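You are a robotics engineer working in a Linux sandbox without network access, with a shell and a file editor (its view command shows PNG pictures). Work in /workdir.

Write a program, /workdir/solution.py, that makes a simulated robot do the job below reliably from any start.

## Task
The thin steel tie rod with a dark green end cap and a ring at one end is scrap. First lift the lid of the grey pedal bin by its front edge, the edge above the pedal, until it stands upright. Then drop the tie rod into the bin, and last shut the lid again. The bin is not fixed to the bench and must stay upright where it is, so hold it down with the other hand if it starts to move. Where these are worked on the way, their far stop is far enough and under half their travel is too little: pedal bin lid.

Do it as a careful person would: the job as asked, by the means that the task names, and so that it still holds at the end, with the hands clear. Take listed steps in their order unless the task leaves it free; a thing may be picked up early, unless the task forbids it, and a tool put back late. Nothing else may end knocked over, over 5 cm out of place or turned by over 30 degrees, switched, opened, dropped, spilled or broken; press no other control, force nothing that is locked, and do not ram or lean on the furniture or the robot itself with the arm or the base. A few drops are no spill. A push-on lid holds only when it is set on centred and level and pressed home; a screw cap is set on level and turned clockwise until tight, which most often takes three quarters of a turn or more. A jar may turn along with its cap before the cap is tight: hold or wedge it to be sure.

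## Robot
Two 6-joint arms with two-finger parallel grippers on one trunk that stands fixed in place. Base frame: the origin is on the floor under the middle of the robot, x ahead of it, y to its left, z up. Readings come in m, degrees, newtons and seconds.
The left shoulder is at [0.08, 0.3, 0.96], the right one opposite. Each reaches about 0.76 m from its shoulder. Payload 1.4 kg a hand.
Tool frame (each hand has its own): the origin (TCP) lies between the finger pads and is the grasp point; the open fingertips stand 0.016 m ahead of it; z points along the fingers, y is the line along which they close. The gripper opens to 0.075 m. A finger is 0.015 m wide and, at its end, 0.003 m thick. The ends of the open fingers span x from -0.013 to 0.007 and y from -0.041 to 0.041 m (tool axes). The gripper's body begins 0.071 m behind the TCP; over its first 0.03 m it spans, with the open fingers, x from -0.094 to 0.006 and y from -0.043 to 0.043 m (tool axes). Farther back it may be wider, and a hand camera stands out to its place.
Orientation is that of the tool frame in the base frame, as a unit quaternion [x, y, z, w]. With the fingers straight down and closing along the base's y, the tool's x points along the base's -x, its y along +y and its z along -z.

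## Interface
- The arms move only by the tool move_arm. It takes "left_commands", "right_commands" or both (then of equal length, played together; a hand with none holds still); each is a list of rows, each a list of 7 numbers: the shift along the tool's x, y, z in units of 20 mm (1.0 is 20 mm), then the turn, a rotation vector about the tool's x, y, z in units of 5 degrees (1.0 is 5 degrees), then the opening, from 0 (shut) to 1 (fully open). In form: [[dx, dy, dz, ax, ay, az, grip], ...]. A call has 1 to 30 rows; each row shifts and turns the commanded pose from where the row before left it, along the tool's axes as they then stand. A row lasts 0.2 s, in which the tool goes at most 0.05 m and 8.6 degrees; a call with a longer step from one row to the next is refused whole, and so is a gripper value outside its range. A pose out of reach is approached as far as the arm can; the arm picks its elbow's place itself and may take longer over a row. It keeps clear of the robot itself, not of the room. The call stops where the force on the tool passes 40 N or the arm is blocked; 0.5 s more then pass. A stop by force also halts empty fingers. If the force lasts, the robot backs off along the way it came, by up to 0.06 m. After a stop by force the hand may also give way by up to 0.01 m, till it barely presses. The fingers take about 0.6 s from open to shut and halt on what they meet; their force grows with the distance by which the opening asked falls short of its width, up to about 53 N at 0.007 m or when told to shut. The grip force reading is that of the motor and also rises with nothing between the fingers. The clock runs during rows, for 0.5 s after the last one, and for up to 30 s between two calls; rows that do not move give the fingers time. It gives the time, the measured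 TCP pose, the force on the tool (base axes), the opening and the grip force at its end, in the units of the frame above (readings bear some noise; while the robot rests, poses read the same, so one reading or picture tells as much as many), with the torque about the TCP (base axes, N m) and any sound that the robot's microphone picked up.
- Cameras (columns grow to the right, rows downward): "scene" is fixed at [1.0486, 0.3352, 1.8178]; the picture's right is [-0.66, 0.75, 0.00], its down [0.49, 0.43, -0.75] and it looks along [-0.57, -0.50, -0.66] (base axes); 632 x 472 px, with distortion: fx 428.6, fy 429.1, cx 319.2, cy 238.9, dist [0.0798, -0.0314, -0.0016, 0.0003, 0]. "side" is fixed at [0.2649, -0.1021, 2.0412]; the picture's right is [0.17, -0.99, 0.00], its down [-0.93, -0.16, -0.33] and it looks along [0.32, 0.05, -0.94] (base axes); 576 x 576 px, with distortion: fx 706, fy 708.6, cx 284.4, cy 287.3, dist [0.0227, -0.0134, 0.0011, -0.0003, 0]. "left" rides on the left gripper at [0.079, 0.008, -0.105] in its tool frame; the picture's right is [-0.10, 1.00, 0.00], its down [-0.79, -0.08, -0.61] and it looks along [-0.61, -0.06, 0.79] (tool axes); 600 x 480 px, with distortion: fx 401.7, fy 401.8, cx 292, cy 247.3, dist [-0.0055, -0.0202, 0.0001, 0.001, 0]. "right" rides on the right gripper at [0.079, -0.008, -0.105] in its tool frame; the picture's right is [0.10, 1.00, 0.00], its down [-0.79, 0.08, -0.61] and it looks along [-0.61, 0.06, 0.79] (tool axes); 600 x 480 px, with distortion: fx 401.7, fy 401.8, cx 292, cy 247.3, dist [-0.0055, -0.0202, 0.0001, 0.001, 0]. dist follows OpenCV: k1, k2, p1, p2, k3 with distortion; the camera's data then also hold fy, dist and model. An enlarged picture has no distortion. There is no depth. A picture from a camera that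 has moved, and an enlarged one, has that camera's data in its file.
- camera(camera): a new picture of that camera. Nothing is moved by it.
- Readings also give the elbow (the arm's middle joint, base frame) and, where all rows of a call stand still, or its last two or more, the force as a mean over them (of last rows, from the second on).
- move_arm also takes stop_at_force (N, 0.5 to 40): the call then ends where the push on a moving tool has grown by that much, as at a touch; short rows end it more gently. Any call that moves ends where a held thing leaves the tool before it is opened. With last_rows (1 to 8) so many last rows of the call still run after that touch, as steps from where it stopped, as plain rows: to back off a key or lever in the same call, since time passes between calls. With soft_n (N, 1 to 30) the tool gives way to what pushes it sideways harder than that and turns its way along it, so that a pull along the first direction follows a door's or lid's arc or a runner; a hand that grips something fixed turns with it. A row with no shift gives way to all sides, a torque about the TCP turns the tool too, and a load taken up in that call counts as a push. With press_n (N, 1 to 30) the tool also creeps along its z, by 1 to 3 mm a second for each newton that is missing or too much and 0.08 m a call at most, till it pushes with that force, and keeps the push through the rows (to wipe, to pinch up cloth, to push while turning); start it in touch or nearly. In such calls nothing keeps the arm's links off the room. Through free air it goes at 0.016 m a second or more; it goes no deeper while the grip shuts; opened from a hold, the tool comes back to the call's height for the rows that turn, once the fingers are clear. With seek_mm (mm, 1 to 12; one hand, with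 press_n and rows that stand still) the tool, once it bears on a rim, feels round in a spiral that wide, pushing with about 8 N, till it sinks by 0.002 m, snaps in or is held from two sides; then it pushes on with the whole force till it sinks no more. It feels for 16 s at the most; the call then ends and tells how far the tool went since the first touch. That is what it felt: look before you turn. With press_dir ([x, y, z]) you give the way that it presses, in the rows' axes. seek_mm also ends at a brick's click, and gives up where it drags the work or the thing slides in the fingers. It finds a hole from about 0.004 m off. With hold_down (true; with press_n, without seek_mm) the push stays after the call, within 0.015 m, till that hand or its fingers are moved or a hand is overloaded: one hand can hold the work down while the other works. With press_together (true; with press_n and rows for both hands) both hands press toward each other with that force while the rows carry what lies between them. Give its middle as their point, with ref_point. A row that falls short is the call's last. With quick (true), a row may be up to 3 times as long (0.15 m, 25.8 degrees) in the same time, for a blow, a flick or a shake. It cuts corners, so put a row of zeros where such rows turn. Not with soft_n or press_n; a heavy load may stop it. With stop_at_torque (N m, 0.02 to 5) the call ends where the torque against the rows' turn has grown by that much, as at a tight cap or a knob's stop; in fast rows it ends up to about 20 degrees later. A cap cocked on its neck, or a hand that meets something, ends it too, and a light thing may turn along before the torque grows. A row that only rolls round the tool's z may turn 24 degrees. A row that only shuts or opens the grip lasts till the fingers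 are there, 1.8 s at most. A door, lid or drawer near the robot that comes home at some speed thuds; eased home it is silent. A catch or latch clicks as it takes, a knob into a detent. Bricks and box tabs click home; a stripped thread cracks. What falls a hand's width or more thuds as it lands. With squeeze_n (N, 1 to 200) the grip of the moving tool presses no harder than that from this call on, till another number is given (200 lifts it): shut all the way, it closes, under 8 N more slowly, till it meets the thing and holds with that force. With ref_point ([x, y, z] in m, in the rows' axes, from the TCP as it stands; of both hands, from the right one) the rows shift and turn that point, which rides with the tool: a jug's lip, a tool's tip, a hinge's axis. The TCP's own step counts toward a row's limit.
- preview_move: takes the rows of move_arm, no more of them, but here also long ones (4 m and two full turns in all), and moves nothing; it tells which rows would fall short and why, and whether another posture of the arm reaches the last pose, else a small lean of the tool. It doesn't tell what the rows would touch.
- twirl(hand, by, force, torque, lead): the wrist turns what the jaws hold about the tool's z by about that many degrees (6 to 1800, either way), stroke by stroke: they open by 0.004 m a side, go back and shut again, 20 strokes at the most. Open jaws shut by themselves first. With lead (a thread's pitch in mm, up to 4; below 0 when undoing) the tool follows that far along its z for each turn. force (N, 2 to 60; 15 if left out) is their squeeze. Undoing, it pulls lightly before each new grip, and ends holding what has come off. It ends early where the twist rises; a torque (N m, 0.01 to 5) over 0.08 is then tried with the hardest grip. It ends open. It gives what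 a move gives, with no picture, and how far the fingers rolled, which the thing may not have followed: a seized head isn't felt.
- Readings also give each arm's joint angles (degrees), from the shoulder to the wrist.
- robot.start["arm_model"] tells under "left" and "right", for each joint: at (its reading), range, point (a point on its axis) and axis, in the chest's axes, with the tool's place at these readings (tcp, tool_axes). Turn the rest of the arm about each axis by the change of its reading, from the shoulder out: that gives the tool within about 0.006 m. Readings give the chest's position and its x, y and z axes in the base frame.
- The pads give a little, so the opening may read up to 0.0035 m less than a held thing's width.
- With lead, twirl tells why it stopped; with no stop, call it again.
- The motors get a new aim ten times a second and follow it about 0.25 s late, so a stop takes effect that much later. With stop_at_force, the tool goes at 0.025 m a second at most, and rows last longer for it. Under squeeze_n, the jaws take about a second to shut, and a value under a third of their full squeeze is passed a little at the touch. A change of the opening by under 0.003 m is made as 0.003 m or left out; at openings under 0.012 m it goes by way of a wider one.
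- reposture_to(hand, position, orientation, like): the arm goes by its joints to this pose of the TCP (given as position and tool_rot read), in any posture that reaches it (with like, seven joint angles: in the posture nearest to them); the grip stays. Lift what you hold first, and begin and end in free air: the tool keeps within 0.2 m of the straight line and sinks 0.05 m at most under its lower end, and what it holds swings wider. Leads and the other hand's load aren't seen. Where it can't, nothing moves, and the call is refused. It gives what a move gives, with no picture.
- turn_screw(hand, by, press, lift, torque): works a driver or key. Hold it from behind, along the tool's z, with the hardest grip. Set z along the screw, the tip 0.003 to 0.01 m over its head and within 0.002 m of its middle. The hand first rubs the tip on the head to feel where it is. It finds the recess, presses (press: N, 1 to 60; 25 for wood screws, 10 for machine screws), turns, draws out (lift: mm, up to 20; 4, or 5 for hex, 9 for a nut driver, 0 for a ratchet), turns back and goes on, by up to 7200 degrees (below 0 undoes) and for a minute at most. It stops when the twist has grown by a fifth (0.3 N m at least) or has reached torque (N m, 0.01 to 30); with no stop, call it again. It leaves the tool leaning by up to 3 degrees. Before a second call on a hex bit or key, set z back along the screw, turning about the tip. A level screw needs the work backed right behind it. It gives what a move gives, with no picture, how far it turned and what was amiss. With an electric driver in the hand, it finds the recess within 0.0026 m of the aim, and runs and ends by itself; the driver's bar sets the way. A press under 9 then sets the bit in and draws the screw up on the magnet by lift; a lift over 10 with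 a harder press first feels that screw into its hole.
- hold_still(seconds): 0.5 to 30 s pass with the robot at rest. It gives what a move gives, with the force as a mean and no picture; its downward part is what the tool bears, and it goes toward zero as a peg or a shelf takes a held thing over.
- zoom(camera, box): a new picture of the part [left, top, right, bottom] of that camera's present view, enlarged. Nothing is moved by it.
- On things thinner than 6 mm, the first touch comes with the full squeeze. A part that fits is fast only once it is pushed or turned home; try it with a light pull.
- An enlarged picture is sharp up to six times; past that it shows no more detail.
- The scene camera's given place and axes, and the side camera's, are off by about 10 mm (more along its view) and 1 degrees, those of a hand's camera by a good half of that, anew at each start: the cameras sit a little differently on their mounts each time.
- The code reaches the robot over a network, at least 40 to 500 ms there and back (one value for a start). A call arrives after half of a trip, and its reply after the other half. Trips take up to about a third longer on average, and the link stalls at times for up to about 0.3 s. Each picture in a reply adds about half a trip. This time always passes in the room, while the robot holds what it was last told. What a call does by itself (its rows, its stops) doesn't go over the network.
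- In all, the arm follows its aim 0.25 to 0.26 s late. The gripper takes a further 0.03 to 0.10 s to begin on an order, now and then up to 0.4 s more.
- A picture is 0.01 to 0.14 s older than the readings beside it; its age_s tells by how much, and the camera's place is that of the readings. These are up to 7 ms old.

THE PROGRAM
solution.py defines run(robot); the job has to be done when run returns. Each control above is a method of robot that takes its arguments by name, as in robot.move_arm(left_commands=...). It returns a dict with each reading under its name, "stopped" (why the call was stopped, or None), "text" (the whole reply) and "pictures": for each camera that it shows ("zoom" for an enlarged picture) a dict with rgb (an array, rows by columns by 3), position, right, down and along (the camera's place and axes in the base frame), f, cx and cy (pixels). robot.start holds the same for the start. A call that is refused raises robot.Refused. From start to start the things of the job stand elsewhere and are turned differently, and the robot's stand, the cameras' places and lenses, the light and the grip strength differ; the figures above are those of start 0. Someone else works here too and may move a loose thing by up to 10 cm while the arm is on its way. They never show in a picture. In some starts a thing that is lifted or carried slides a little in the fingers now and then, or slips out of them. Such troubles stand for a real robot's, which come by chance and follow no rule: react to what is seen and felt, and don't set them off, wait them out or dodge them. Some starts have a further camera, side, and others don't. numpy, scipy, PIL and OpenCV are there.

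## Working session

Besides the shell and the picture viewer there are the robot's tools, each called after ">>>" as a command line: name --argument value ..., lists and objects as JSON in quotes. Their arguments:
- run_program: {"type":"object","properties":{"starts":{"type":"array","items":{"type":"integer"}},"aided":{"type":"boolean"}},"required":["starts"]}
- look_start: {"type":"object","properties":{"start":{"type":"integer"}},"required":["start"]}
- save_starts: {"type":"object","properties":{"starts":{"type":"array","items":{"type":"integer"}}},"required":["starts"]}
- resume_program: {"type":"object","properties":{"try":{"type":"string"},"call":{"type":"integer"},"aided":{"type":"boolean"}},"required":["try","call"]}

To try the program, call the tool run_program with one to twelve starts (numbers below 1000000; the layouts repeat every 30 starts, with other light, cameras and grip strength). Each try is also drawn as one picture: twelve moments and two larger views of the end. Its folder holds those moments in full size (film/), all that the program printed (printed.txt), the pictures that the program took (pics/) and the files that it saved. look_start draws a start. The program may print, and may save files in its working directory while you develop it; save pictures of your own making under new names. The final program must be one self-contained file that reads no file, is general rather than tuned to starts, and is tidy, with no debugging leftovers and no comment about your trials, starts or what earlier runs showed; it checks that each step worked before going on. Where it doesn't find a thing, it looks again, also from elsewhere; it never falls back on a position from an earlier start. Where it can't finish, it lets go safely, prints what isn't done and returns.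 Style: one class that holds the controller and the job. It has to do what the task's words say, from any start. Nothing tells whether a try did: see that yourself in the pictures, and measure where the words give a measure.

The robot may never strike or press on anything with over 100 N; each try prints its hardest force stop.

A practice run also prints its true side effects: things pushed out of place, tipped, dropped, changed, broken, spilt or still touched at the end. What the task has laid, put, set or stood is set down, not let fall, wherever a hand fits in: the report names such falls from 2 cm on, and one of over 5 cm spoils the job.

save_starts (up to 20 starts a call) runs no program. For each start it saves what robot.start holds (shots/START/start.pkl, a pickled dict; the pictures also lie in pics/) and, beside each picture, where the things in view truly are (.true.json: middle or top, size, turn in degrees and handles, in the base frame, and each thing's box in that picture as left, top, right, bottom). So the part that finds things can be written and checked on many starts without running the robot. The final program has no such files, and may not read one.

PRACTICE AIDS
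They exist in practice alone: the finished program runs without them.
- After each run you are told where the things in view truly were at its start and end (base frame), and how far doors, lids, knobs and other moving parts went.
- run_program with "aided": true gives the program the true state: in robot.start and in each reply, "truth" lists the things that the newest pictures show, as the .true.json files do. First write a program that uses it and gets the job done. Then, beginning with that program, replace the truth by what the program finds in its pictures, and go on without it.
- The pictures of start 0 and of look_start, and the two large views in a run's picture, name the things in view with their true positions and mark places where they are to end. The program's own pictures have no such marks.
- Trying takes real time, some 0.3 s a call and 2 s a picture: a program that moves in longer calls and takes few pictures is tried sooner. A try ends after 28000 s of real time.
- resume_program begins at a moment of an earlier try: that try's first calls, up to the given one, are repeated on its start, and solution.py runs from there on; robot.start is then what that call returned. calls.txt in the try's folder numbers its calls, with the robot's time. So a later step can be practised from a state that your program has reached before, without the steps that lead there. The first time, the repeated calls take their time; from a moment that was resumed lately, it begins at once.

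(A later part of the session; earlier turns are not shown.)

View /tmp/m.png

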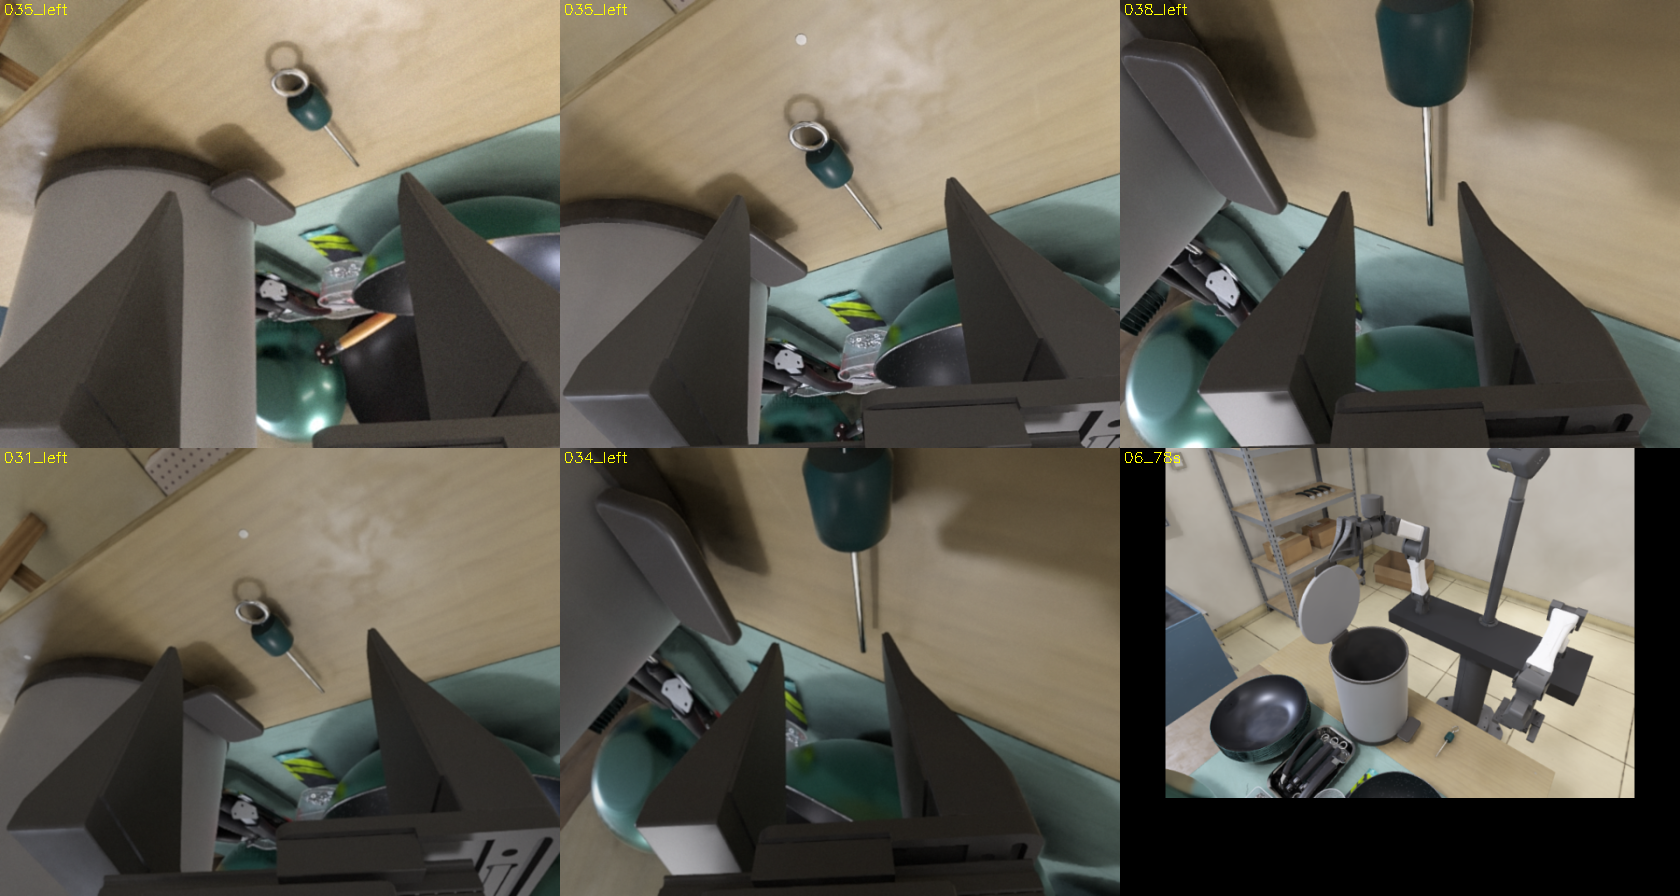

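>>> save_starts --starts '[20,23,25,26,30,31,32,33,34,35,36,37,38,39,40,41,42]'

```text
shots/20: start.pkl, pics/000_scene.true.json, pics/000_right.true.json, pics/000_left.true.json, pics/000_side.true.json
shots/23: start.pkl, pics/000_scene.true.json, pics/000_right.true.json, pics/000_left.true.json, pics/000_side.true.json
shots/25: start.pkl, pics/000_scene.true.json, pics/000_right.true.json, pics/000_left.true.json, pics/000_side.true.json
shots/26: start.pkl, pics/000_scene.true.json, pics/000_right.true.json, pics/000_left.true.json, pics/000_side.true.json
shots/30: start.pkl, pics/000_scene.true.json, pics/000_right.true.json, pics/000_left.true.json, pics/000_side.true.json
shots/31: start.pkl, pics/000_scene.true.json, pics/000_right.true.json, pics/000_left.true.json, pics/000_side.true.json
shots/32: start.pkl, pics/000_scene.true.json, pics/000_right.true.json, pics/000_left.true.json, pics/000_side.true.json
shots/33: start.pkl, pics/000_scene.true.json, pics/000_right.true.json, pics/000_left.true.json, pics/000_side.true.json
shots/34: start.pkl, pics/000_scene.true.json, pics/000_right.true.json, pics/000_left.true.json, pics/000_side.true.json
shots/35: start.pkl, pics/000_scene.true.json, pics/000_right.true.json, pics/000_left.true.json, pics/000_side.true.json
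shots/36: start.pkl, pics/000_scene.true.json, pics/000_right.true.json, pics/000_left.true.json, pics/000_side.true.json
shots/37: start.pkl, pics/000_scene.true.json, pics/000_right.true.json, pics/000_left.true.json, pics/000_side.true.json
shots/38: start.pkl, pics/000_scene.true.json, pics/000_right.true.json, pics/000_left.true.json, pics/000_side.true.json
shots/39: start.pkl, pics/000_scene.true.json, pics/000_right.true.json, pics/000_left.true.json, pics/000_side.true.json
shots/40: start.pkl, pics/000_scene.true.json, pics/000_right.true.json, pics/000_left.true.json, pics/000_side.true.json
shots/41: start.pkl, pics/000_scene.true.json, pics/000_right.true.json, pics/000_left.true.json, pics/000_side.true.json
shots/42: start.pkl, pics/000_scene.true.json, pics/000_right.true.json, pics/000_left.true.json, pics/000_side.true.json
```

```bash
cd /workdir && ls && wc -l src/*.py && cat build.py && cat src/head.py src/vision.py
```

```text
body.py
build.py
data
dev.py
ed.py
kin.py
lib.py
log.py
mont.py
opt_noside.py
pics
roditems.pkl
rodrows.pkl
runs
shape.pkl
shape.py
shape2.py
shots
show.py
solution.py
src
src_old
start0
summ.py
t1.py
t10.py
t11.py
t12.py
t13.py
t14.py
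t15.py
t16.py
t17.py
t18.py
t19.py
t2.py
t20.py
t21.py
t22.py
t23.py
t24.py
t25.py
t26.py
t27.py
t28.py
t29.py
t3.py
t4.py
t5.py
t6.py
t7.py
t8.py
t9.py
  1126 src/all.py
   109 src/arm.py
    15 src/head.py
   586 src/job.py
   165 src/models.py
   243 src/vision.py
  2244 total
import sys
parts=[open(f'/workdir/src/{n}.py').read().strip('\n') for n in ('head','vision','models','arm','job')]
text='\n\n\n'.join(parts)+'\n'
open('/workdir/src/all.py','w').write(text)
for extra in sys.argv[1:]: text+='\n\n'+open(extra).read()
open('/workdir/solution.py','w').write(text)
"""Lift the pedal bin's lid by its front edge, drop the tie rod into the bin and shut the lid again.

Things are found by fitting models of their shapes to the edges in the pictures: roughly with the fixed cameras,
then closely with the camera of the hand that takes them. Poses are 4 x 4 matrices, in metres; angles are in degrees.
"""
from itertools import product

import cv2
import numpy as np
from scipy.sparse.csgraph import dijkstra
from scipy.spatial import ConvexHull
from scipy.spatial.distance import cdist
from scipy.spatial.transform import Rotation

HANDS = ("left", "right")
def unit(v):
    v = np.asarray(v, float)
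    return v / np.linalg.norm(v, axis=-1, keepdims=True)


def turn(axis, degrees):
    return Rotation.from_rotvec(unit(axis) * np.radians(degrees)).as_matrix()


def pose(position=(0, 0, 0), axes=np.eye(3)):
    matrix = np.eye(4)
    matrix[:3, :3], matrix[:3, 3] = axes, position
    return matrix


def carry(matrix, points):
    return np.asarray(points, float) @ matrix[:3, :3].T + matrix[:3, 3]


def circle(radius, height, count=96):
    a = np.linspace(0, 2 * np.pi, count + 1)
    return np.c_[radius * np.cos(a), radius * np.sin(a), np.full(count + 1, height)]


def convex(points):
    """A convex solid: its corners and the planes of its faces."""
    points = np.asarray(points, float)
    hull = ConvexHull(points)
    return points[hull.vertices], np.unique(hull.equations.round(5), axis=0)


def lathed(profile, count=72):
    return convex(np.vstack([circle(r, z, count) for r, z in profile]))


def slab(half_width, y0, y1, z0, z1, corner):
    return convex(np.vstack([circle(corner, z, 16) + [x, y, 0] for z in (z0, z1)
                             for x in (corner - half_width, half_width - corner) for y in (y0 + corner, y1 - corner)]))


def make_view(picture, mount=np.eye(4)):
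    """An undistorted picture with its camera; mount corrects the camera's given place.

    Its masks (solids with their places) and balls (x, y, z, radius) stand for things that hide others."""
    rgb = np.ascontiguousarray(picture["rgb"])
    lens = np.array([[picture["f"], 0, picture["cx"]], [0, picture.get("fy", picture["f"]), picture["cy"]], [0, 0, 1]])
    if picture.get("dist") is not None:
        size = rgb.shape[1::-1]
        maps = cv2.initUndistortRectifyMap(lens, np.asarray(picture["dist"], float), None, lens, size, cv2.CV_32FC1)
        rgb = cv2.remap(rgb, *maps, cv2.INTER_LINEAR, borderMode=cv2.BORDER_REPLICATE)
    axes = Rotation.from_matrix(np.c_[picture["right"], picture["down"], picture["along"]]).as_matrix()
    tone = np.log(cv2.GaussianBlur(rgb.astype(np.float32), (0, 0), 0.8) + 25)
    return {"rgb": rgb, "tone": tone, "lens": lens, "pose": pose(picture["position"], axes) @ mount,
            "masks": [], "balls": np.zeros((0, 4))}


def project(view, points):
    local = (np.asarray(points, float) - view["pose"][:3, 3]) @ view["pose"][:3, :3]
    depth = local[..., 2]
    return (local @ view["lens"].T)[..., :2] / np.maximum(depth, 1e-3)[..., None], depth


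def within(view, pixels, margin=3):
    height, width = view["rgb"].shape[:2]
    return np.all((pixels >= margin) & (pixels <= [width - 1 - margin, height - 1 - margin]), axis=-1)


def sample(image, pixels):
    pixels = np.asarray(pixels, np.float32)
    return cv2.remap(image, pixels[..., 0], pixels[..., 1], cv2.INTER_LINEAR, borderMode=cv2.BORDER_REPLICATE)


def hidden(points, eye, solid, place):
    """Which points the solid hides from the eye."""
    inverse = np.linalg.inv(place)
    start = carry(inverse, points)
    way = carry(inverse, eye) - start
    planes = solid[1]
    height = start @ planes[:, :3].T + planes[:, 3] + 0.0007
    slope = way @ planes[:, :3].T
    cross = -height / np.where(np.abs(slope) < 1e-9, 1e-9, slope)
    enter = np.where(slope < 0, cross, 0).max(axis=1)
    leave = np.where(slope >= 0, cross, 1).min(axis=1)
    return np.maximum(enter, 0) < np.minimum(leave, 1)


def behind_balls(points, eye, balls):
    """Which points the balls hide from the eye."""
    centres = balls[:, :3] - eye
    along = unit(points - eye) @ centres.T
    nearer = along < np.linalg.norm(points - eye, axis=1)[:, None]
    return (nearer & ((centres ** 2).sum(axis=1) - along ** 2 < balls[:, 3] ** 2)).any(axis=1)


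def outline(view, parts, spacing=4.0):
    """Points along the visible edges of the parts, with their normals in the picture.

    A part is (name, shape, place). Its shape is a convex solid, which gives its silhouette, or a line of points."""
    found = []
    for index, (_, shape, place) in enumerate(parts):
        is_solid = isinstance(shape, tuple)
        points = carry(place, shape[0] if is_solid else shape)
        pixels, depth = project(view, points)
        if is_solid:
            ahead = np.flatnonzero(depth > 0.01)
            if len(ahead) < 3:
                continue
            order = ahead[cv2.convexHull(pixels[ahead].astype(np.float32), returnPoints=False).ravel()]
            order = np.r_[order, order[0]]
            points, pixels, depth = points[order], pixels[order], depth[order]
        steps = np.diff(pixels, axis=0)
        near = within(view, pixels, -600) & (depth > 0.01)
        lengths = np.linalg.norm(steps, axis=1) * (near[1:] | near[:-1]) * (np.minimum(depth[1:], depth[:-1]) > 0.01)
        run = np.r_[0, np.cumsum(lengths)]
        at = np.arange(spacing / 2, run[-1], spacing)
        k = np.searchsorted(run, at) - 1
        t = (at - run[k]) / lengths[k]
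        t = t * depth[k] / (t * depth[k] + (1 - t) * depth[k + 1])
        along = steps[k] / lengths[k, None]
        found.append(np.c_[points[k] + t[:, None] * (points[k + 1] - points[k]), along[:, 1], -along[:, 0],
                           np.full(len(k), index)])
    table = np.vstack(found) if found else np.zeros((0, 6))
    pixels, depth = project(view, table[:, :3])
    eye = view["pose"][:3, 3]
    table = table[within(view, pixels) & (depth > 0.02) & ~behind_balls(table[:, :3], eye, view["balls"])]
    for shape, place in [(part[1], part[2]) for part in parts if isinstance(part[1], tuple)] + view["masks"]:
        table = table[~hidden(table[:, :3], eye, shape, place)]
    return {"points": table[:, :3], "pixels": project(view, table[:, :3])[0], "normals": table[:, 3:5],
            "names": np.array([part[0] for part in parts])[table[:, 5].astype(int)]}


def edge_profiles(view, edges, reach):
    """How strong an edge there is, from 0 to 1, at each pixel step across the outline."""
    steps = np.arange(-reach - 1, reach + 2)
    normals = edges["normals"]
    across = edges["pixels"][:, None] + steps[None, :, None] * normals[:, None]
    sideways = normals[:, None, ::-1] * [1, -1]
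    tones = sum(sample(view["tone"], across + shift * sideways) for shift in (-1.5, 0, 1.5)) / 3
    change = tones[:, 2:] - tones[:, :-2]
    size = np.sqrt(change.mean(axis=2) ** 2 + 6 * change.var(axis=2))
    return size ** 2 / (size ** 2 + 0.08 ** 2), size


def match_edges(view, edges, spread):
    """For each outline point: the offset in pixels to the likeliest edge, and how much to trust it."""
    reach = int(np.ceil(2.5 * spread)) + 1
    strength, size = edge_profiles(view, edges, reach)
    peak = (size[:, 1:-1] >= size[:, :-2]) & (size[:, 1:-1] > size[:, 2:])
    steps = np.arange(1 - reach, reach)
    trust = strength[:, 1:-1] * peak * np.exp(-0.5 * (steps / spread) ** 2)
    best = (trust * size[:, 1:-1] ** 0.3).argmax(axis=1)
    rows = np.arange(len(best))
    a, b, c = (size[rows, best + i] for i in range(3))
    return steps[best] + np.clip(0.5 * (a - c) / np.minimum(a - 2 * b + c, -1e-6), -0.5, 0.5), trust[rows, best]


def edge_field(view, blur):
    """The doubled direction of the edges about each pixel, scaled by their strength."""
    light = view["tone"].mean(axis=2, keepdims=True)
    channels = np.dstack([light, 1.4 * (view["tone"] - light)])
    across, down = (cv2.Sobel(channels, cv2.CV_32F, dx, 1 - dx, ksize=1) for dx in (1, 0))
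    doubled = ((across + 1j * down) ** 2).sum(axis=2)
    doubled /= np.abs(doubled) + 0.08 ** 2
    return cv2.GaussianBlur(np.dstack([doubled.real, doubled.imag]).astype(np.float32), (0, 0), blur)


def field_score(view, field, points, normals):
    """How well each set of points lies on edges that have the given normals."""
    pixels = project(view, points)[0]
    doubled = np.c_[normals[:, 0] ** 2 - normals[:, 1] ** 2, 2 * normals[:, 0] * normals[:, 1]]
    return ((sample(field, pixels) * doubled).sum(axis=-1) * within(view, pixels)) @ np.ones(len(normals))


def nudge(place, centre, change):
    """The place after a shift and a turn about centre, given as six numbers."""
    axes = Rotation.from_rotvec(change[3:6]).as_matrix()
    return pose(centre - axes @ centre + change[:3], axes) @ place


def weights_of(edges):
    """Small parts count as much as their few points would not."""
    names, which, counts = np.unique(edges["names"], return_inverse=True, return_counts=True)
    return (counts.mean() / np.maximum(counts, 8))[which] ** 0.5


def fit(view, build, place, centre, sigmas, tries=4):
    """Fit the parts that build(place, joint) gives to the picture's edges.

    The model may shift, turn about centre and move at its joint, each by about its sigma (m and degrees; three,
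    three and one). Gives the new place, the joint's change, and the share of each part's outline that was seen."""
    sigmas = np.asarray(sigmas, float) * np.r_[1, 1, 1, np.full(4, np.pi / 180)] + 1e-6

    def edges_at(change, spacing):
        return outline(view, build(nudge(place, centre, change), np.degrees(change[6])), spacing)

    def motions(edges, change):
        """How each point moves with each of the seven numbers."""
        points, moved = edges["points"], nudge(place, centre, change)
        table = np.zeros((7,) + points.shape)
        table[:3] = np.eye(3)[:, None]
        table[3:6] = np.cross(np.eye(3)[:, None], points - centre - change[:3])
        for before, after in zip(build(moved, np.degrees(change[6])), build(moved, np.degrees(change[6] + 1e-4))):
            own = edges["names"] == before[0]
            table[6, own] = (carry(after[2] @ np.linalg.inv(before[2]), points[own]) - points[own]) / 1e-4
        return table

    def refine(change):
        for spread in (6, 4, 3, 2, 1.5, 1.5):
            edges = edges_at(change, 5)
            if len(edges["points"]) < 12:
                return -1, change, {}
            offsets, trust = match_edges(view, edges, spread)
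            shifted = project(view, edges["points"] + 1e-5 * motions(edges, change))[0]
            slopes = ((shifted - edges["pixels"]) * edges["normals"]).sum(axis=2).T / 1e-5
            base = trust * weights_of(edges) * 0.4 / spread ** 2
            weight = base
            for _ in range(4):
                step = np.linalg.solve(slopes.T @ (slopes * weight[:, None]) + np.diag(sigmas ** -2),
                                       slopes.T @ (weight * offsets) - change / sigmas ** 2)
                weight = base / (1 + ((offsets - slopes @ step) / (0.6 * spread)) ** 2) ** 2
            change = change + step
        seen = {name: float(trust[edges["names"] == name].mean()) for name in set(edges["names"].tolist())
                if (edges["names"] == name).sum() >= 3}
        seen["all"] = float(np.average(trust, weights=weights_of(edges)))
        return seen["all"] - 0.004 * ((change / sigmas) ** 2).sum(), change, seen

    first = edges_at(np.zeros(7), 8)
    guesses = [np.zeros(7)]
    if len(first["points"]) >= 12:
        random = np.random.default_rng(0)
        table = motions(first, np.zeros(7))
        changes = random.normal(size=(3000, 7)) * sigmas
        for blur, scatter in ((7, 0.35), (4, 0.15), (2.5, 0)):
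            score = field_score(view, edge_field(view, blur), first["points"] + np.tensordot(changes, table, 1),
                                first["normals"]) * blur / len(first["points"])
            changes = changes[np.argsort(0.002 * ((changes / sigmas) ** 2).sum(axis=1) - score)[:60]]
            if scatter:
                changes = np.repeat(changes, 40, axis=0) + random.normal(size=(2400, 7)) * sigmas * scatter
        while len(changes) and len(guesses) <= tries:
            guesses.append(changes[0])
            changes = changes[np.linalg.norm((changes - changes[0]) / sigmas, axis=1) > 1.2]
    _, change, seen = max((refine(guess) for guess in guesses), key=lambda result: result[0])
    return nudge(place, centre, change), np.degrees(change[6]), seen
```

```bash
cd /workdir && cat src/models.py src/arm.py
```

```text
USUAL_BENCH = 0.75
# The bin, in a frame at the middle of its foot, with y toward the pedal and z up.
BIN_RADIUS, BIN_HEIGHT = 0.126, 0.3455
HINGE = np.array([0, -0.125, 0.349])
TAB = np.array([0, 0.1385, 0.352])
BODY = lathed([(0.1225, 0.002), (0.1225, 0.344)])
FOOT = lathed([(0.1228, 0.001), (0.1228, 0.023)])
LID = lathed([(0.1236, 0.346), (0.1256, 0.349), (0.1256, 0.3552), (0.119, 0.3615), (0.11, 0.37), (0.098, 0.3746),
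              (0.082, 0.3786), (0.055, 0.3825), (0.02, 0.3835)])
TAB_PLATE = slab(0.0367, 0.11, 0.1454, 0.35, 0.3544, 0.0108)
PEDAL = slab(0.0461, 0.1258, 0.1754, 0.037, 0.043, 0.0115)
HINGE_BLOCK = slab(0.0387, -0.1295, -0.115, 0.324, 0.3567, 0.002)
BAND_FOOT, BAND_TOP, FOOT_TOP = circle(0.1229, 0.3358), circle(0.1232, BIN_HEIGHT), circle(0.1226, 0.023)

# One open finger in the tool frame: its outline as the hand's camera sees it, and its solid.
FINGER_EDGE = np.array([[5, 59, -47], [5, 55.4, -37.5], [5, 50.7, -26.5], [5, 45.3, -13], [5, 42.2, 3], [4.5, 40.4, 14.5],
                        [4, 39.8, 16], [3.5, 37.5, 14.8], [-1, 37.5, 14.4], [-5.3, 37.5, 13.2], [-8.5, 37.5, 10.3],
                        [-17.2, 37.5, 0.8], [-23.4, 37.5, -9.9], [-29.1, 37.5, -20]]) / 1000
FINGER = convex(np.array([[7, 36, 18], [7, 43, 18], [-9, 36, 18], [7, 36, -72], [7, 68, -72], [-94, 36, -72],
                          [-94, 60, -72]]) / 1000)
FULL_OPENING = 0.075


def lid_place(bin_place, angle):
    axes = turn([1, 0, 0], angle)
    return bin_place @ pose(HINGE - axes @ HINGE, axes)


def bin_parts(place, angle, round_only=False):
    lid = lid_place(place, angle)
    parts = [("body", BODY, place), ("foot", FOOT, place), ("lid", LID, lid),
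             ("band", BAND_FOOT, place), ("rim", BAND_TOP, place), ("skirt", FOOT_TOP, place)]
    fittings = [("tab", TAB_PLATE, lid), ("pedal", PEDAL, place), ("hinge", HINGE_BLOCK, place)]
    return parts if round_only else parts + fittings


def finger_parts(tool, opening):
    shut = pose([0, (opening - FULL_OPENING) / 2, 0])
    return [(name, FINGER_EDGE, tool @ pose(axes=np.diag([1, side, 1])) @ shut) for name, side in zip(HANDS, (-1, 1))]


def upright(place):
    """The same place with its lean taken out."""
    return pose(place[:3, 3], turn([0, 0, 1], heading(place)))


def heading(place):
    return np.degrees(np.arctan2(place[1, 0] - place[0, 1], place[0, 0] + place[1, 1]))


def search_bin(view):
    """Where a shut bin stands within the arms' range, in a picture of the whole scene, or None."""
    field = edge_field(view, 2)
    grid = np.arange(-0.07, 0.0701, 0.007)
    shifts = np.stack(np.meshgrid(grid, grid, np.arange(-0.12, 0.121, 0.03)), -1).reshape(-1, 1, 3)
    leads = []
    for x in np.arange(0.35, 0.9, 0.14):
        for y in np.arange(-0.56, 0.6, 0.14):
            edges = outline(view, bin_parts(pose([x, y, USUAL_BENCH]), 0, True), 8)
            if len(edges["points"]) > 30:
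                score = field_score(view, field, edges["points"] + shifts, edges["normals"]) / (len(edges["points"]) + 20)
                leads.append((score.max(), np.array([x, y, USUAL_BENCH]) + shifts[score.argmax(), 0]))
    best, best_score = None, 0.5
    for _, foot in sorted(leads, key=lambda lead: -lead[0])[:6]:
        place, _, seen = fit(view, lambda place, _: bin_parts(place, 0, True), pose(foot), foot + [0, 0, 0.2],
                             [0.015, 0.015, 0.02, 1, 1, 0, 0], tries=1)
        rgb = sample(view["rgb"], project(view, carry(place, circle(0.08, 0.372, 24)))[0][None])[0].astype(float)
        is_grey = np.median(np.ptp(rgb, axis=1) / (rgb.max(axis=1) + 1)) < 0.25 and np.median(rgb) > 60
        if is_grey and seen.get("all", 0) > best_score:
            best, best_score = place, seen["all"]
    return best


def support(view, parts, names):
    """For points on the outline of the named parts: how well each lies on an edge, less what chance gives."""
    edges = outline(view, parts, 3)
    edges = {key: value[np.isin(edges["names"], names)] for key, value in edges.items()}
    return match_edges(view, edges, 2)[1] - 0.3 if len(edges["names"]) else np.zeros(0)


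def fit_shut_bin(view, place):
    """The place and heading of the shut bin that stands at about that place, or None if the picture isn't clear."""
    if place is None:
        return None
    middle = carry(place, [0, 0, 0.2])
    place = fit(view, lambda place, _: bin_parts(place, 0, True), place, middle, [0.008, 0.008, 0.008, 1, 1, 0, 0])[0]
    turned = [place @ pose(axes=turn([0, 0, 1], angle)) for angle in range(0, 360, 3)]
    scores = [support(view, bin_parts(place, 0), ["tab", "pedal", "hinge"]) for place in turned]
    scores = [score.sum() / (len(score) + 30) for score in scores]
    place, _, seen = fit(view, lambda place, _: bin_parts(place, 0), turned[np.argmax(scores)], middle,
                         [0.004, 0.004, 0.004, 0.7, 0.7, 3, 0])
    return place if max(scores) > 0.15 and seen.get("all", 0) > 0.55 else None


def fit_bin_and_lid(view, place, angles):
    """How well the bin shows near that place with its lid near one of the angles, its place, and the lid's angle."""
    angle = max(angles, key=lambda angle: support(view, bin_parts(place, angle), ["lid", "tab", "rim", "band"]).sum())
    place, change, seen = fit(view, lambda place, more: bin_parts(place, angle + more), place, place[:3, 3],
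                              [0.01, 0.01, 0.001, 0.5, 0.5, 2, 2])
    return min(seen.get("all", 0), seen.get("lid", 0)), place, angle + change


def tab_pose(side, slant, back=0.0, inward=0.0, up=0.0, dip=0):
    """The tool at one end of the lid's tab, in the bin's frame: fingers along the hinge, one over and one under it."""
    axes = pointing([side * np.cos(np.radians(slant)), -np.sin(np.radians(slant))], dip, -90 * side)
    return pose([-side * (0.035 + back - 0.001 * min(slant, 0)), TAB[1] - inward, TAB[2] + up], axes)


# The tie rod, in a frame at the middle of its cap, with x toward its tip. The cap slides along it.
CAP_RADIUS, CAP_TRAVEL = 0.014, 80
CAP = convex(lathed([(0.0115, -0.0155), (0.0142, -0.0112), (0.0138, 0.0128), (0.0128, 0.0145), (0.0113, 0.0155)],
                    24)[0][:, ::-1])
SHAFT = convex(lathed([(0.0017, -0.018), (0.0017, 0.1)], 12)[0][:, ::-1])
RING, EYE = (circle(radius, 0, 32) - [0.031, 0, 0] for radius in (0.0136, 0.0103))
ROD_BALLS = np.array([[-0.035, 0, 0, 0.014], [0, 0, 0, 0.018], [0.095, 0, 0, 0.006]])


def rod_parts(place, slide):
    """The rod with its cap slid so many millimetres away from the ring."""
    steel = place @ pose([-slide / 1000, 0, 0])
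    return [("cap", CAP, place), ("shaft", SHAFT, steel), ("ring", RING, steel), ("eye", EYE, steel)]


def dark_green(view, points):
    """From 0 to 1, how much the picture has the cap's colour at these points, given in rows and columns."""
    pixels, depth = project(view, points)
    red, green, blue = sample(view["rgb"], pixels).astype(np.float32).transpose(2, 0, 1)
    hue = np.clip((np.minimum(green, blue) - red) / (green + red + 20) / 0.12 - 0.1, 0, 1)
    return hue * np.clip((135 - green) / 35, 0, 1) * (within(view, pixels) & (depth > 0.02))


def cap_spots(view, bench):
    """Points on the bench where a dark green spot of the cap's size shows, the clearest first."""
    grid = np.stack(np.meshgrid(np.arange(0.15, 1, 0.002), np.arange(-0.8, 0.8, 0.002), [bench + CAP_RADIUS]), -1)[:, :, 0]
    likeness = dark_green(view, grid)
    contrast = cv2.GaussianBlur(likeness, (0, 0), 4) - 1.5 * cv2.GaussianBlur(likeness, (0, 0), 16)
    peaks = (contrast > 0.15) & (contrast == cv2.dilate(contrast, np.ones((21, 21), np.uint8)))
    return grid[peaks][np.argsort(-contrast[peaks])]


def fit_rod(view, spot):
    """The rod whose cap shows at about that spot in a close picture: its place, its cap's slide, what was seen."""
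    pixels_per_mm = view["lens"][0, 0] / project(view, spot)[1] / 1000
    field = edge_field(view, 2 * pixels_per_mm)

    def score(guess):
        edges = outline(view, rod_parts(*guess), 4 * pixels_per_mm)
        return field_score(view, field, edges["points"][None], edges["normals"])[0] if len(edges["points"]) else 0

    places = [pose(spot, turn([0, 0, 1], angle)) for angle in range(0, 360, 5)]
    place, slide = max(product(places, range(0, CAP_TRAVEL + 1, 16)), key=score)
    place, change, seen = fit(view, lambda place, more: rod_parts(place, slide + more), place, spot,
                              [0.006, 0.006, 0.012, 2, 3, 4, 5])
    return place, slide + change, seen


def search_rod(view, near, radius):
    """The place of the rod's cap within that radius, with x along the longer bare end of the shaft, or None."""
    spots = [spot for spot in cap_spots(view, near[2] - CAP_RADIUS) if np.linalg.norm(spot - near) < radius]
    for spot in spots[:3]:
        place, slide, seen = fit_rod(view, spot)
        cap, around = (dark_green(view, carry(place, circle(r, 0))[None]).mean() for r in (0.008, 0.032))
        if min(seen.get("cap", 0), seen.get("shaft", 0)) > 0.45 and min(seen["all"], cap - 2 * around) > 0.58:
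            return upright(place) @ pose(axes=turn([0, 0, 1], 180 * (slide > CAP_TRAVEL / 2)))
    return None
# Balls that cover the gripper's body and its camera (tool frame; x, y, z, radius), and those of one shut finger.
HAND_BALLS = np.array([[-0.044, -0.048, -0.088, 0.027], [-0.044, 0.048, -0.088, 0.027], [-0.07, 0, -0.088, 0.03],
                       [-0.018, 0, -0.088, 0.03], [-0.044, 0, -0.13, 0.04], [0.079, 0, -0.105, 0.016],
                       [0.04, 0, -0.115, 0.016]])
FINGER_BALLS = np.array([[-0.002, 0.002, 0.008, 0.009], [-0.009, 0.005, -0.015, 0.017], [-0.025, 0.01, -0.048, 0.03]])
FOREARM_RADIUS = 0.04
LEAST_BEND = 14


def make_arm(start, hand):
    """The arm's joints in the base frame, with limits that keep it off its stops and short of full stretch."""
    model = start["arm_model"][hand]
    joints = [index for index, (low, high) in enumerate(model["range"]) if high > low]
    at, limits, points, axes = (np.array(model[key], float)[joints] for key in ("at", "range", "point", "axis"))
    chest = pose(start["chest position"], np.transpose(start["chest axes"]))
    limits += [5, -5]
    bend = np.degrees(np.arccos(unit(points[2] - points[1]) @ unit(points[3] - points[2])))
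    limits[2, 0] = at[2] - bend + LEAST_BEND
    tool = pose(model["tcp"], Rotation.from_matrix(np.transpose(model["tool_axes"])).as_matrix())
    return {"joints": joints, "at": at, "low": limits[:, 0], "high": limits[:, 1], "points": carry(chest, points),
            "axes": unit(axes) @ chest[:3, :3].T, "tool": chest @ tool}


def posture(arm, angles):
    """For rows of joint angles: the tool's poses, and the joints' points and axes."""
    turns = np.radians(angles - arm["at"])[..., None] * arm["axes"]
    turns = Rotation.from_rotvec(turns.reshape(-1, 3)).as_matrix().reshape(turns.shape + (3,))
    links = np.tile(np.eye(4), turns.shape[:2] + (1, 1))
    links[..., :3, :3] = turns
    links[..., :3, 3] = arm["points"] - np.einsum("njab,jb->nja", turns, arm["points"])
    for joint in range(1, len(arm["at"])):
        links[:, joint] = links[:, joint - 1] @ links[:, joint]
    points, axes = (np.einsum("njab,jb->nja", links[..., :3, :3], arm[key]) for key in ("points", "axes"))
    return links[:, -1] @ arm["tool"], points + links[..., :3, 3], axes


def solve(arm, goals, seed=None):
    """The joint angles that come nearest to each pose of the tool, and by how much they miss it."""
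    angles = np.tile((arm["low"] + arm["high"]) / 2 if seed is None else seed, (len(goals), 1))
    for _ in range(40):
        tools, points, axes = posture(arm, angles)
        twist = Rotation.from_matrix(goals[:, :3, :3] @ tools[:, :3, :3].transpose(0, 2, 1)).as_rotvec()
        error = np.c_[goals[:, :3, 3] - tools[:, :3, 3], 0.2 * twist][..., None]
        slopes = np.concatenate([np.cross(axes, tools[:, None, :3, 3] - points), 0.2 * axes], axis=2)
        for _ in range(2):
            step = np.linalg.solve(slopes @ slopes.transpose(0, 2, 1) + 1e-4 * np.eye(6), slopes @ error)[..., 0]
            slopes[np.where(step < 0, angles <= arm["low"], angles >= arm["high"])] = 0
        step *= 20 / np.maximum(np.abs(step).max(axis=1, keepdims=True), np.radians(20))
        angles = np.clip(angles + step, arm["low"], arm["high"])
    return angles, np.linalg.norm(error, axis=(1, 2))


def between(start, end):
    return np.linspace(start, end, int(np.abs(end - start).max() / 4) + 2)[1:]


def find_route(arm, start, end, is_free):
    """Rows of joint angles that lead from start to end through free postures only, or None."""
    if is_free(between(start, end)).all():
        return between(start, end)
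    random = np.random.default_rng(0)
    stops = np.linspace(start, end, 1500) + random.normal(size=(1500, 6)) * random.uniform(5, 30, (1500, 1))
    stops = np.clip(stops, arm["low"], arm["high"])
    stops = np.vstack([start, end, stops[is_free(stops)]])
    costs = cdist(stops, stops) ** 1.5
    for _ in range(200):
        onward, chain = dijkstra(costs, indices=1, return_predecessors=True)[1], [0]
        while onward[chain[-1]] >= 0:
            chain.append(onward[chain[-1]])
        if chain[-1] != 1:
            break
        blocked = [(a, b) for a, b in zip(chain, chain[1:]) if not is_free(between(stops[a], stops[b])).all()]
        for a, b in blocked:
            costs[a, b] = costs[b, a] = 0
        if not blocked:
            legs = []
            while len(chain) > 1:
                skip = max(k for k in range(1, len(chain)) if is_free(between(stops[chain[0]], stops[chain[k]])).all())
                legs.append(between(stops[chain[0]], stops[chain[skip]]))
                chain = chain[skip:]
            return np.vstack(legs)
    return None


def other_hand(hand):
    return HANDS[1 - HANDS.index(hand)]


def hand_balls(opening):
    finger = FINGER_BALLS + [0, opening / 2, 0, 0]
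    return np.vstack([HAND_BALLS, finger, finger * [1, -1, 1, 1]])


def extent(balls):
    """For rows of balls: how high above the floor they stay, how far short of the wall ahead, how far off the trunk."""
    x, z, radius = balls[..., 0], balls[..., 2], balls[..., 3]
    return np.c_[(z - radius).min(axis=1), 1 - (x + radius).max(axis=1), (x - radius)[:, 5:].min(axis=1)]


def gap(points, solid, place):
    """How far the points at least are from the solid; below zero inside it."""
    planes = solid[1] @ np.linalg.inv(place)
    return (points @ planes[:, :3].T + planes[:, 3]).max(axis=-1)


def pointing(direction, pitch, roll=0):
    """Tool axes with the fingers along the direction's heading and pitched down, the camera below unless rolled."""
    yaw = np.degrees(np.arctan2(direction[1], direction[0]))
    return turn([0, 0, 1], yaw) @ turn([0, 1, 0], 90 + pitch) @ turn([0, 0, 1], roll)
```

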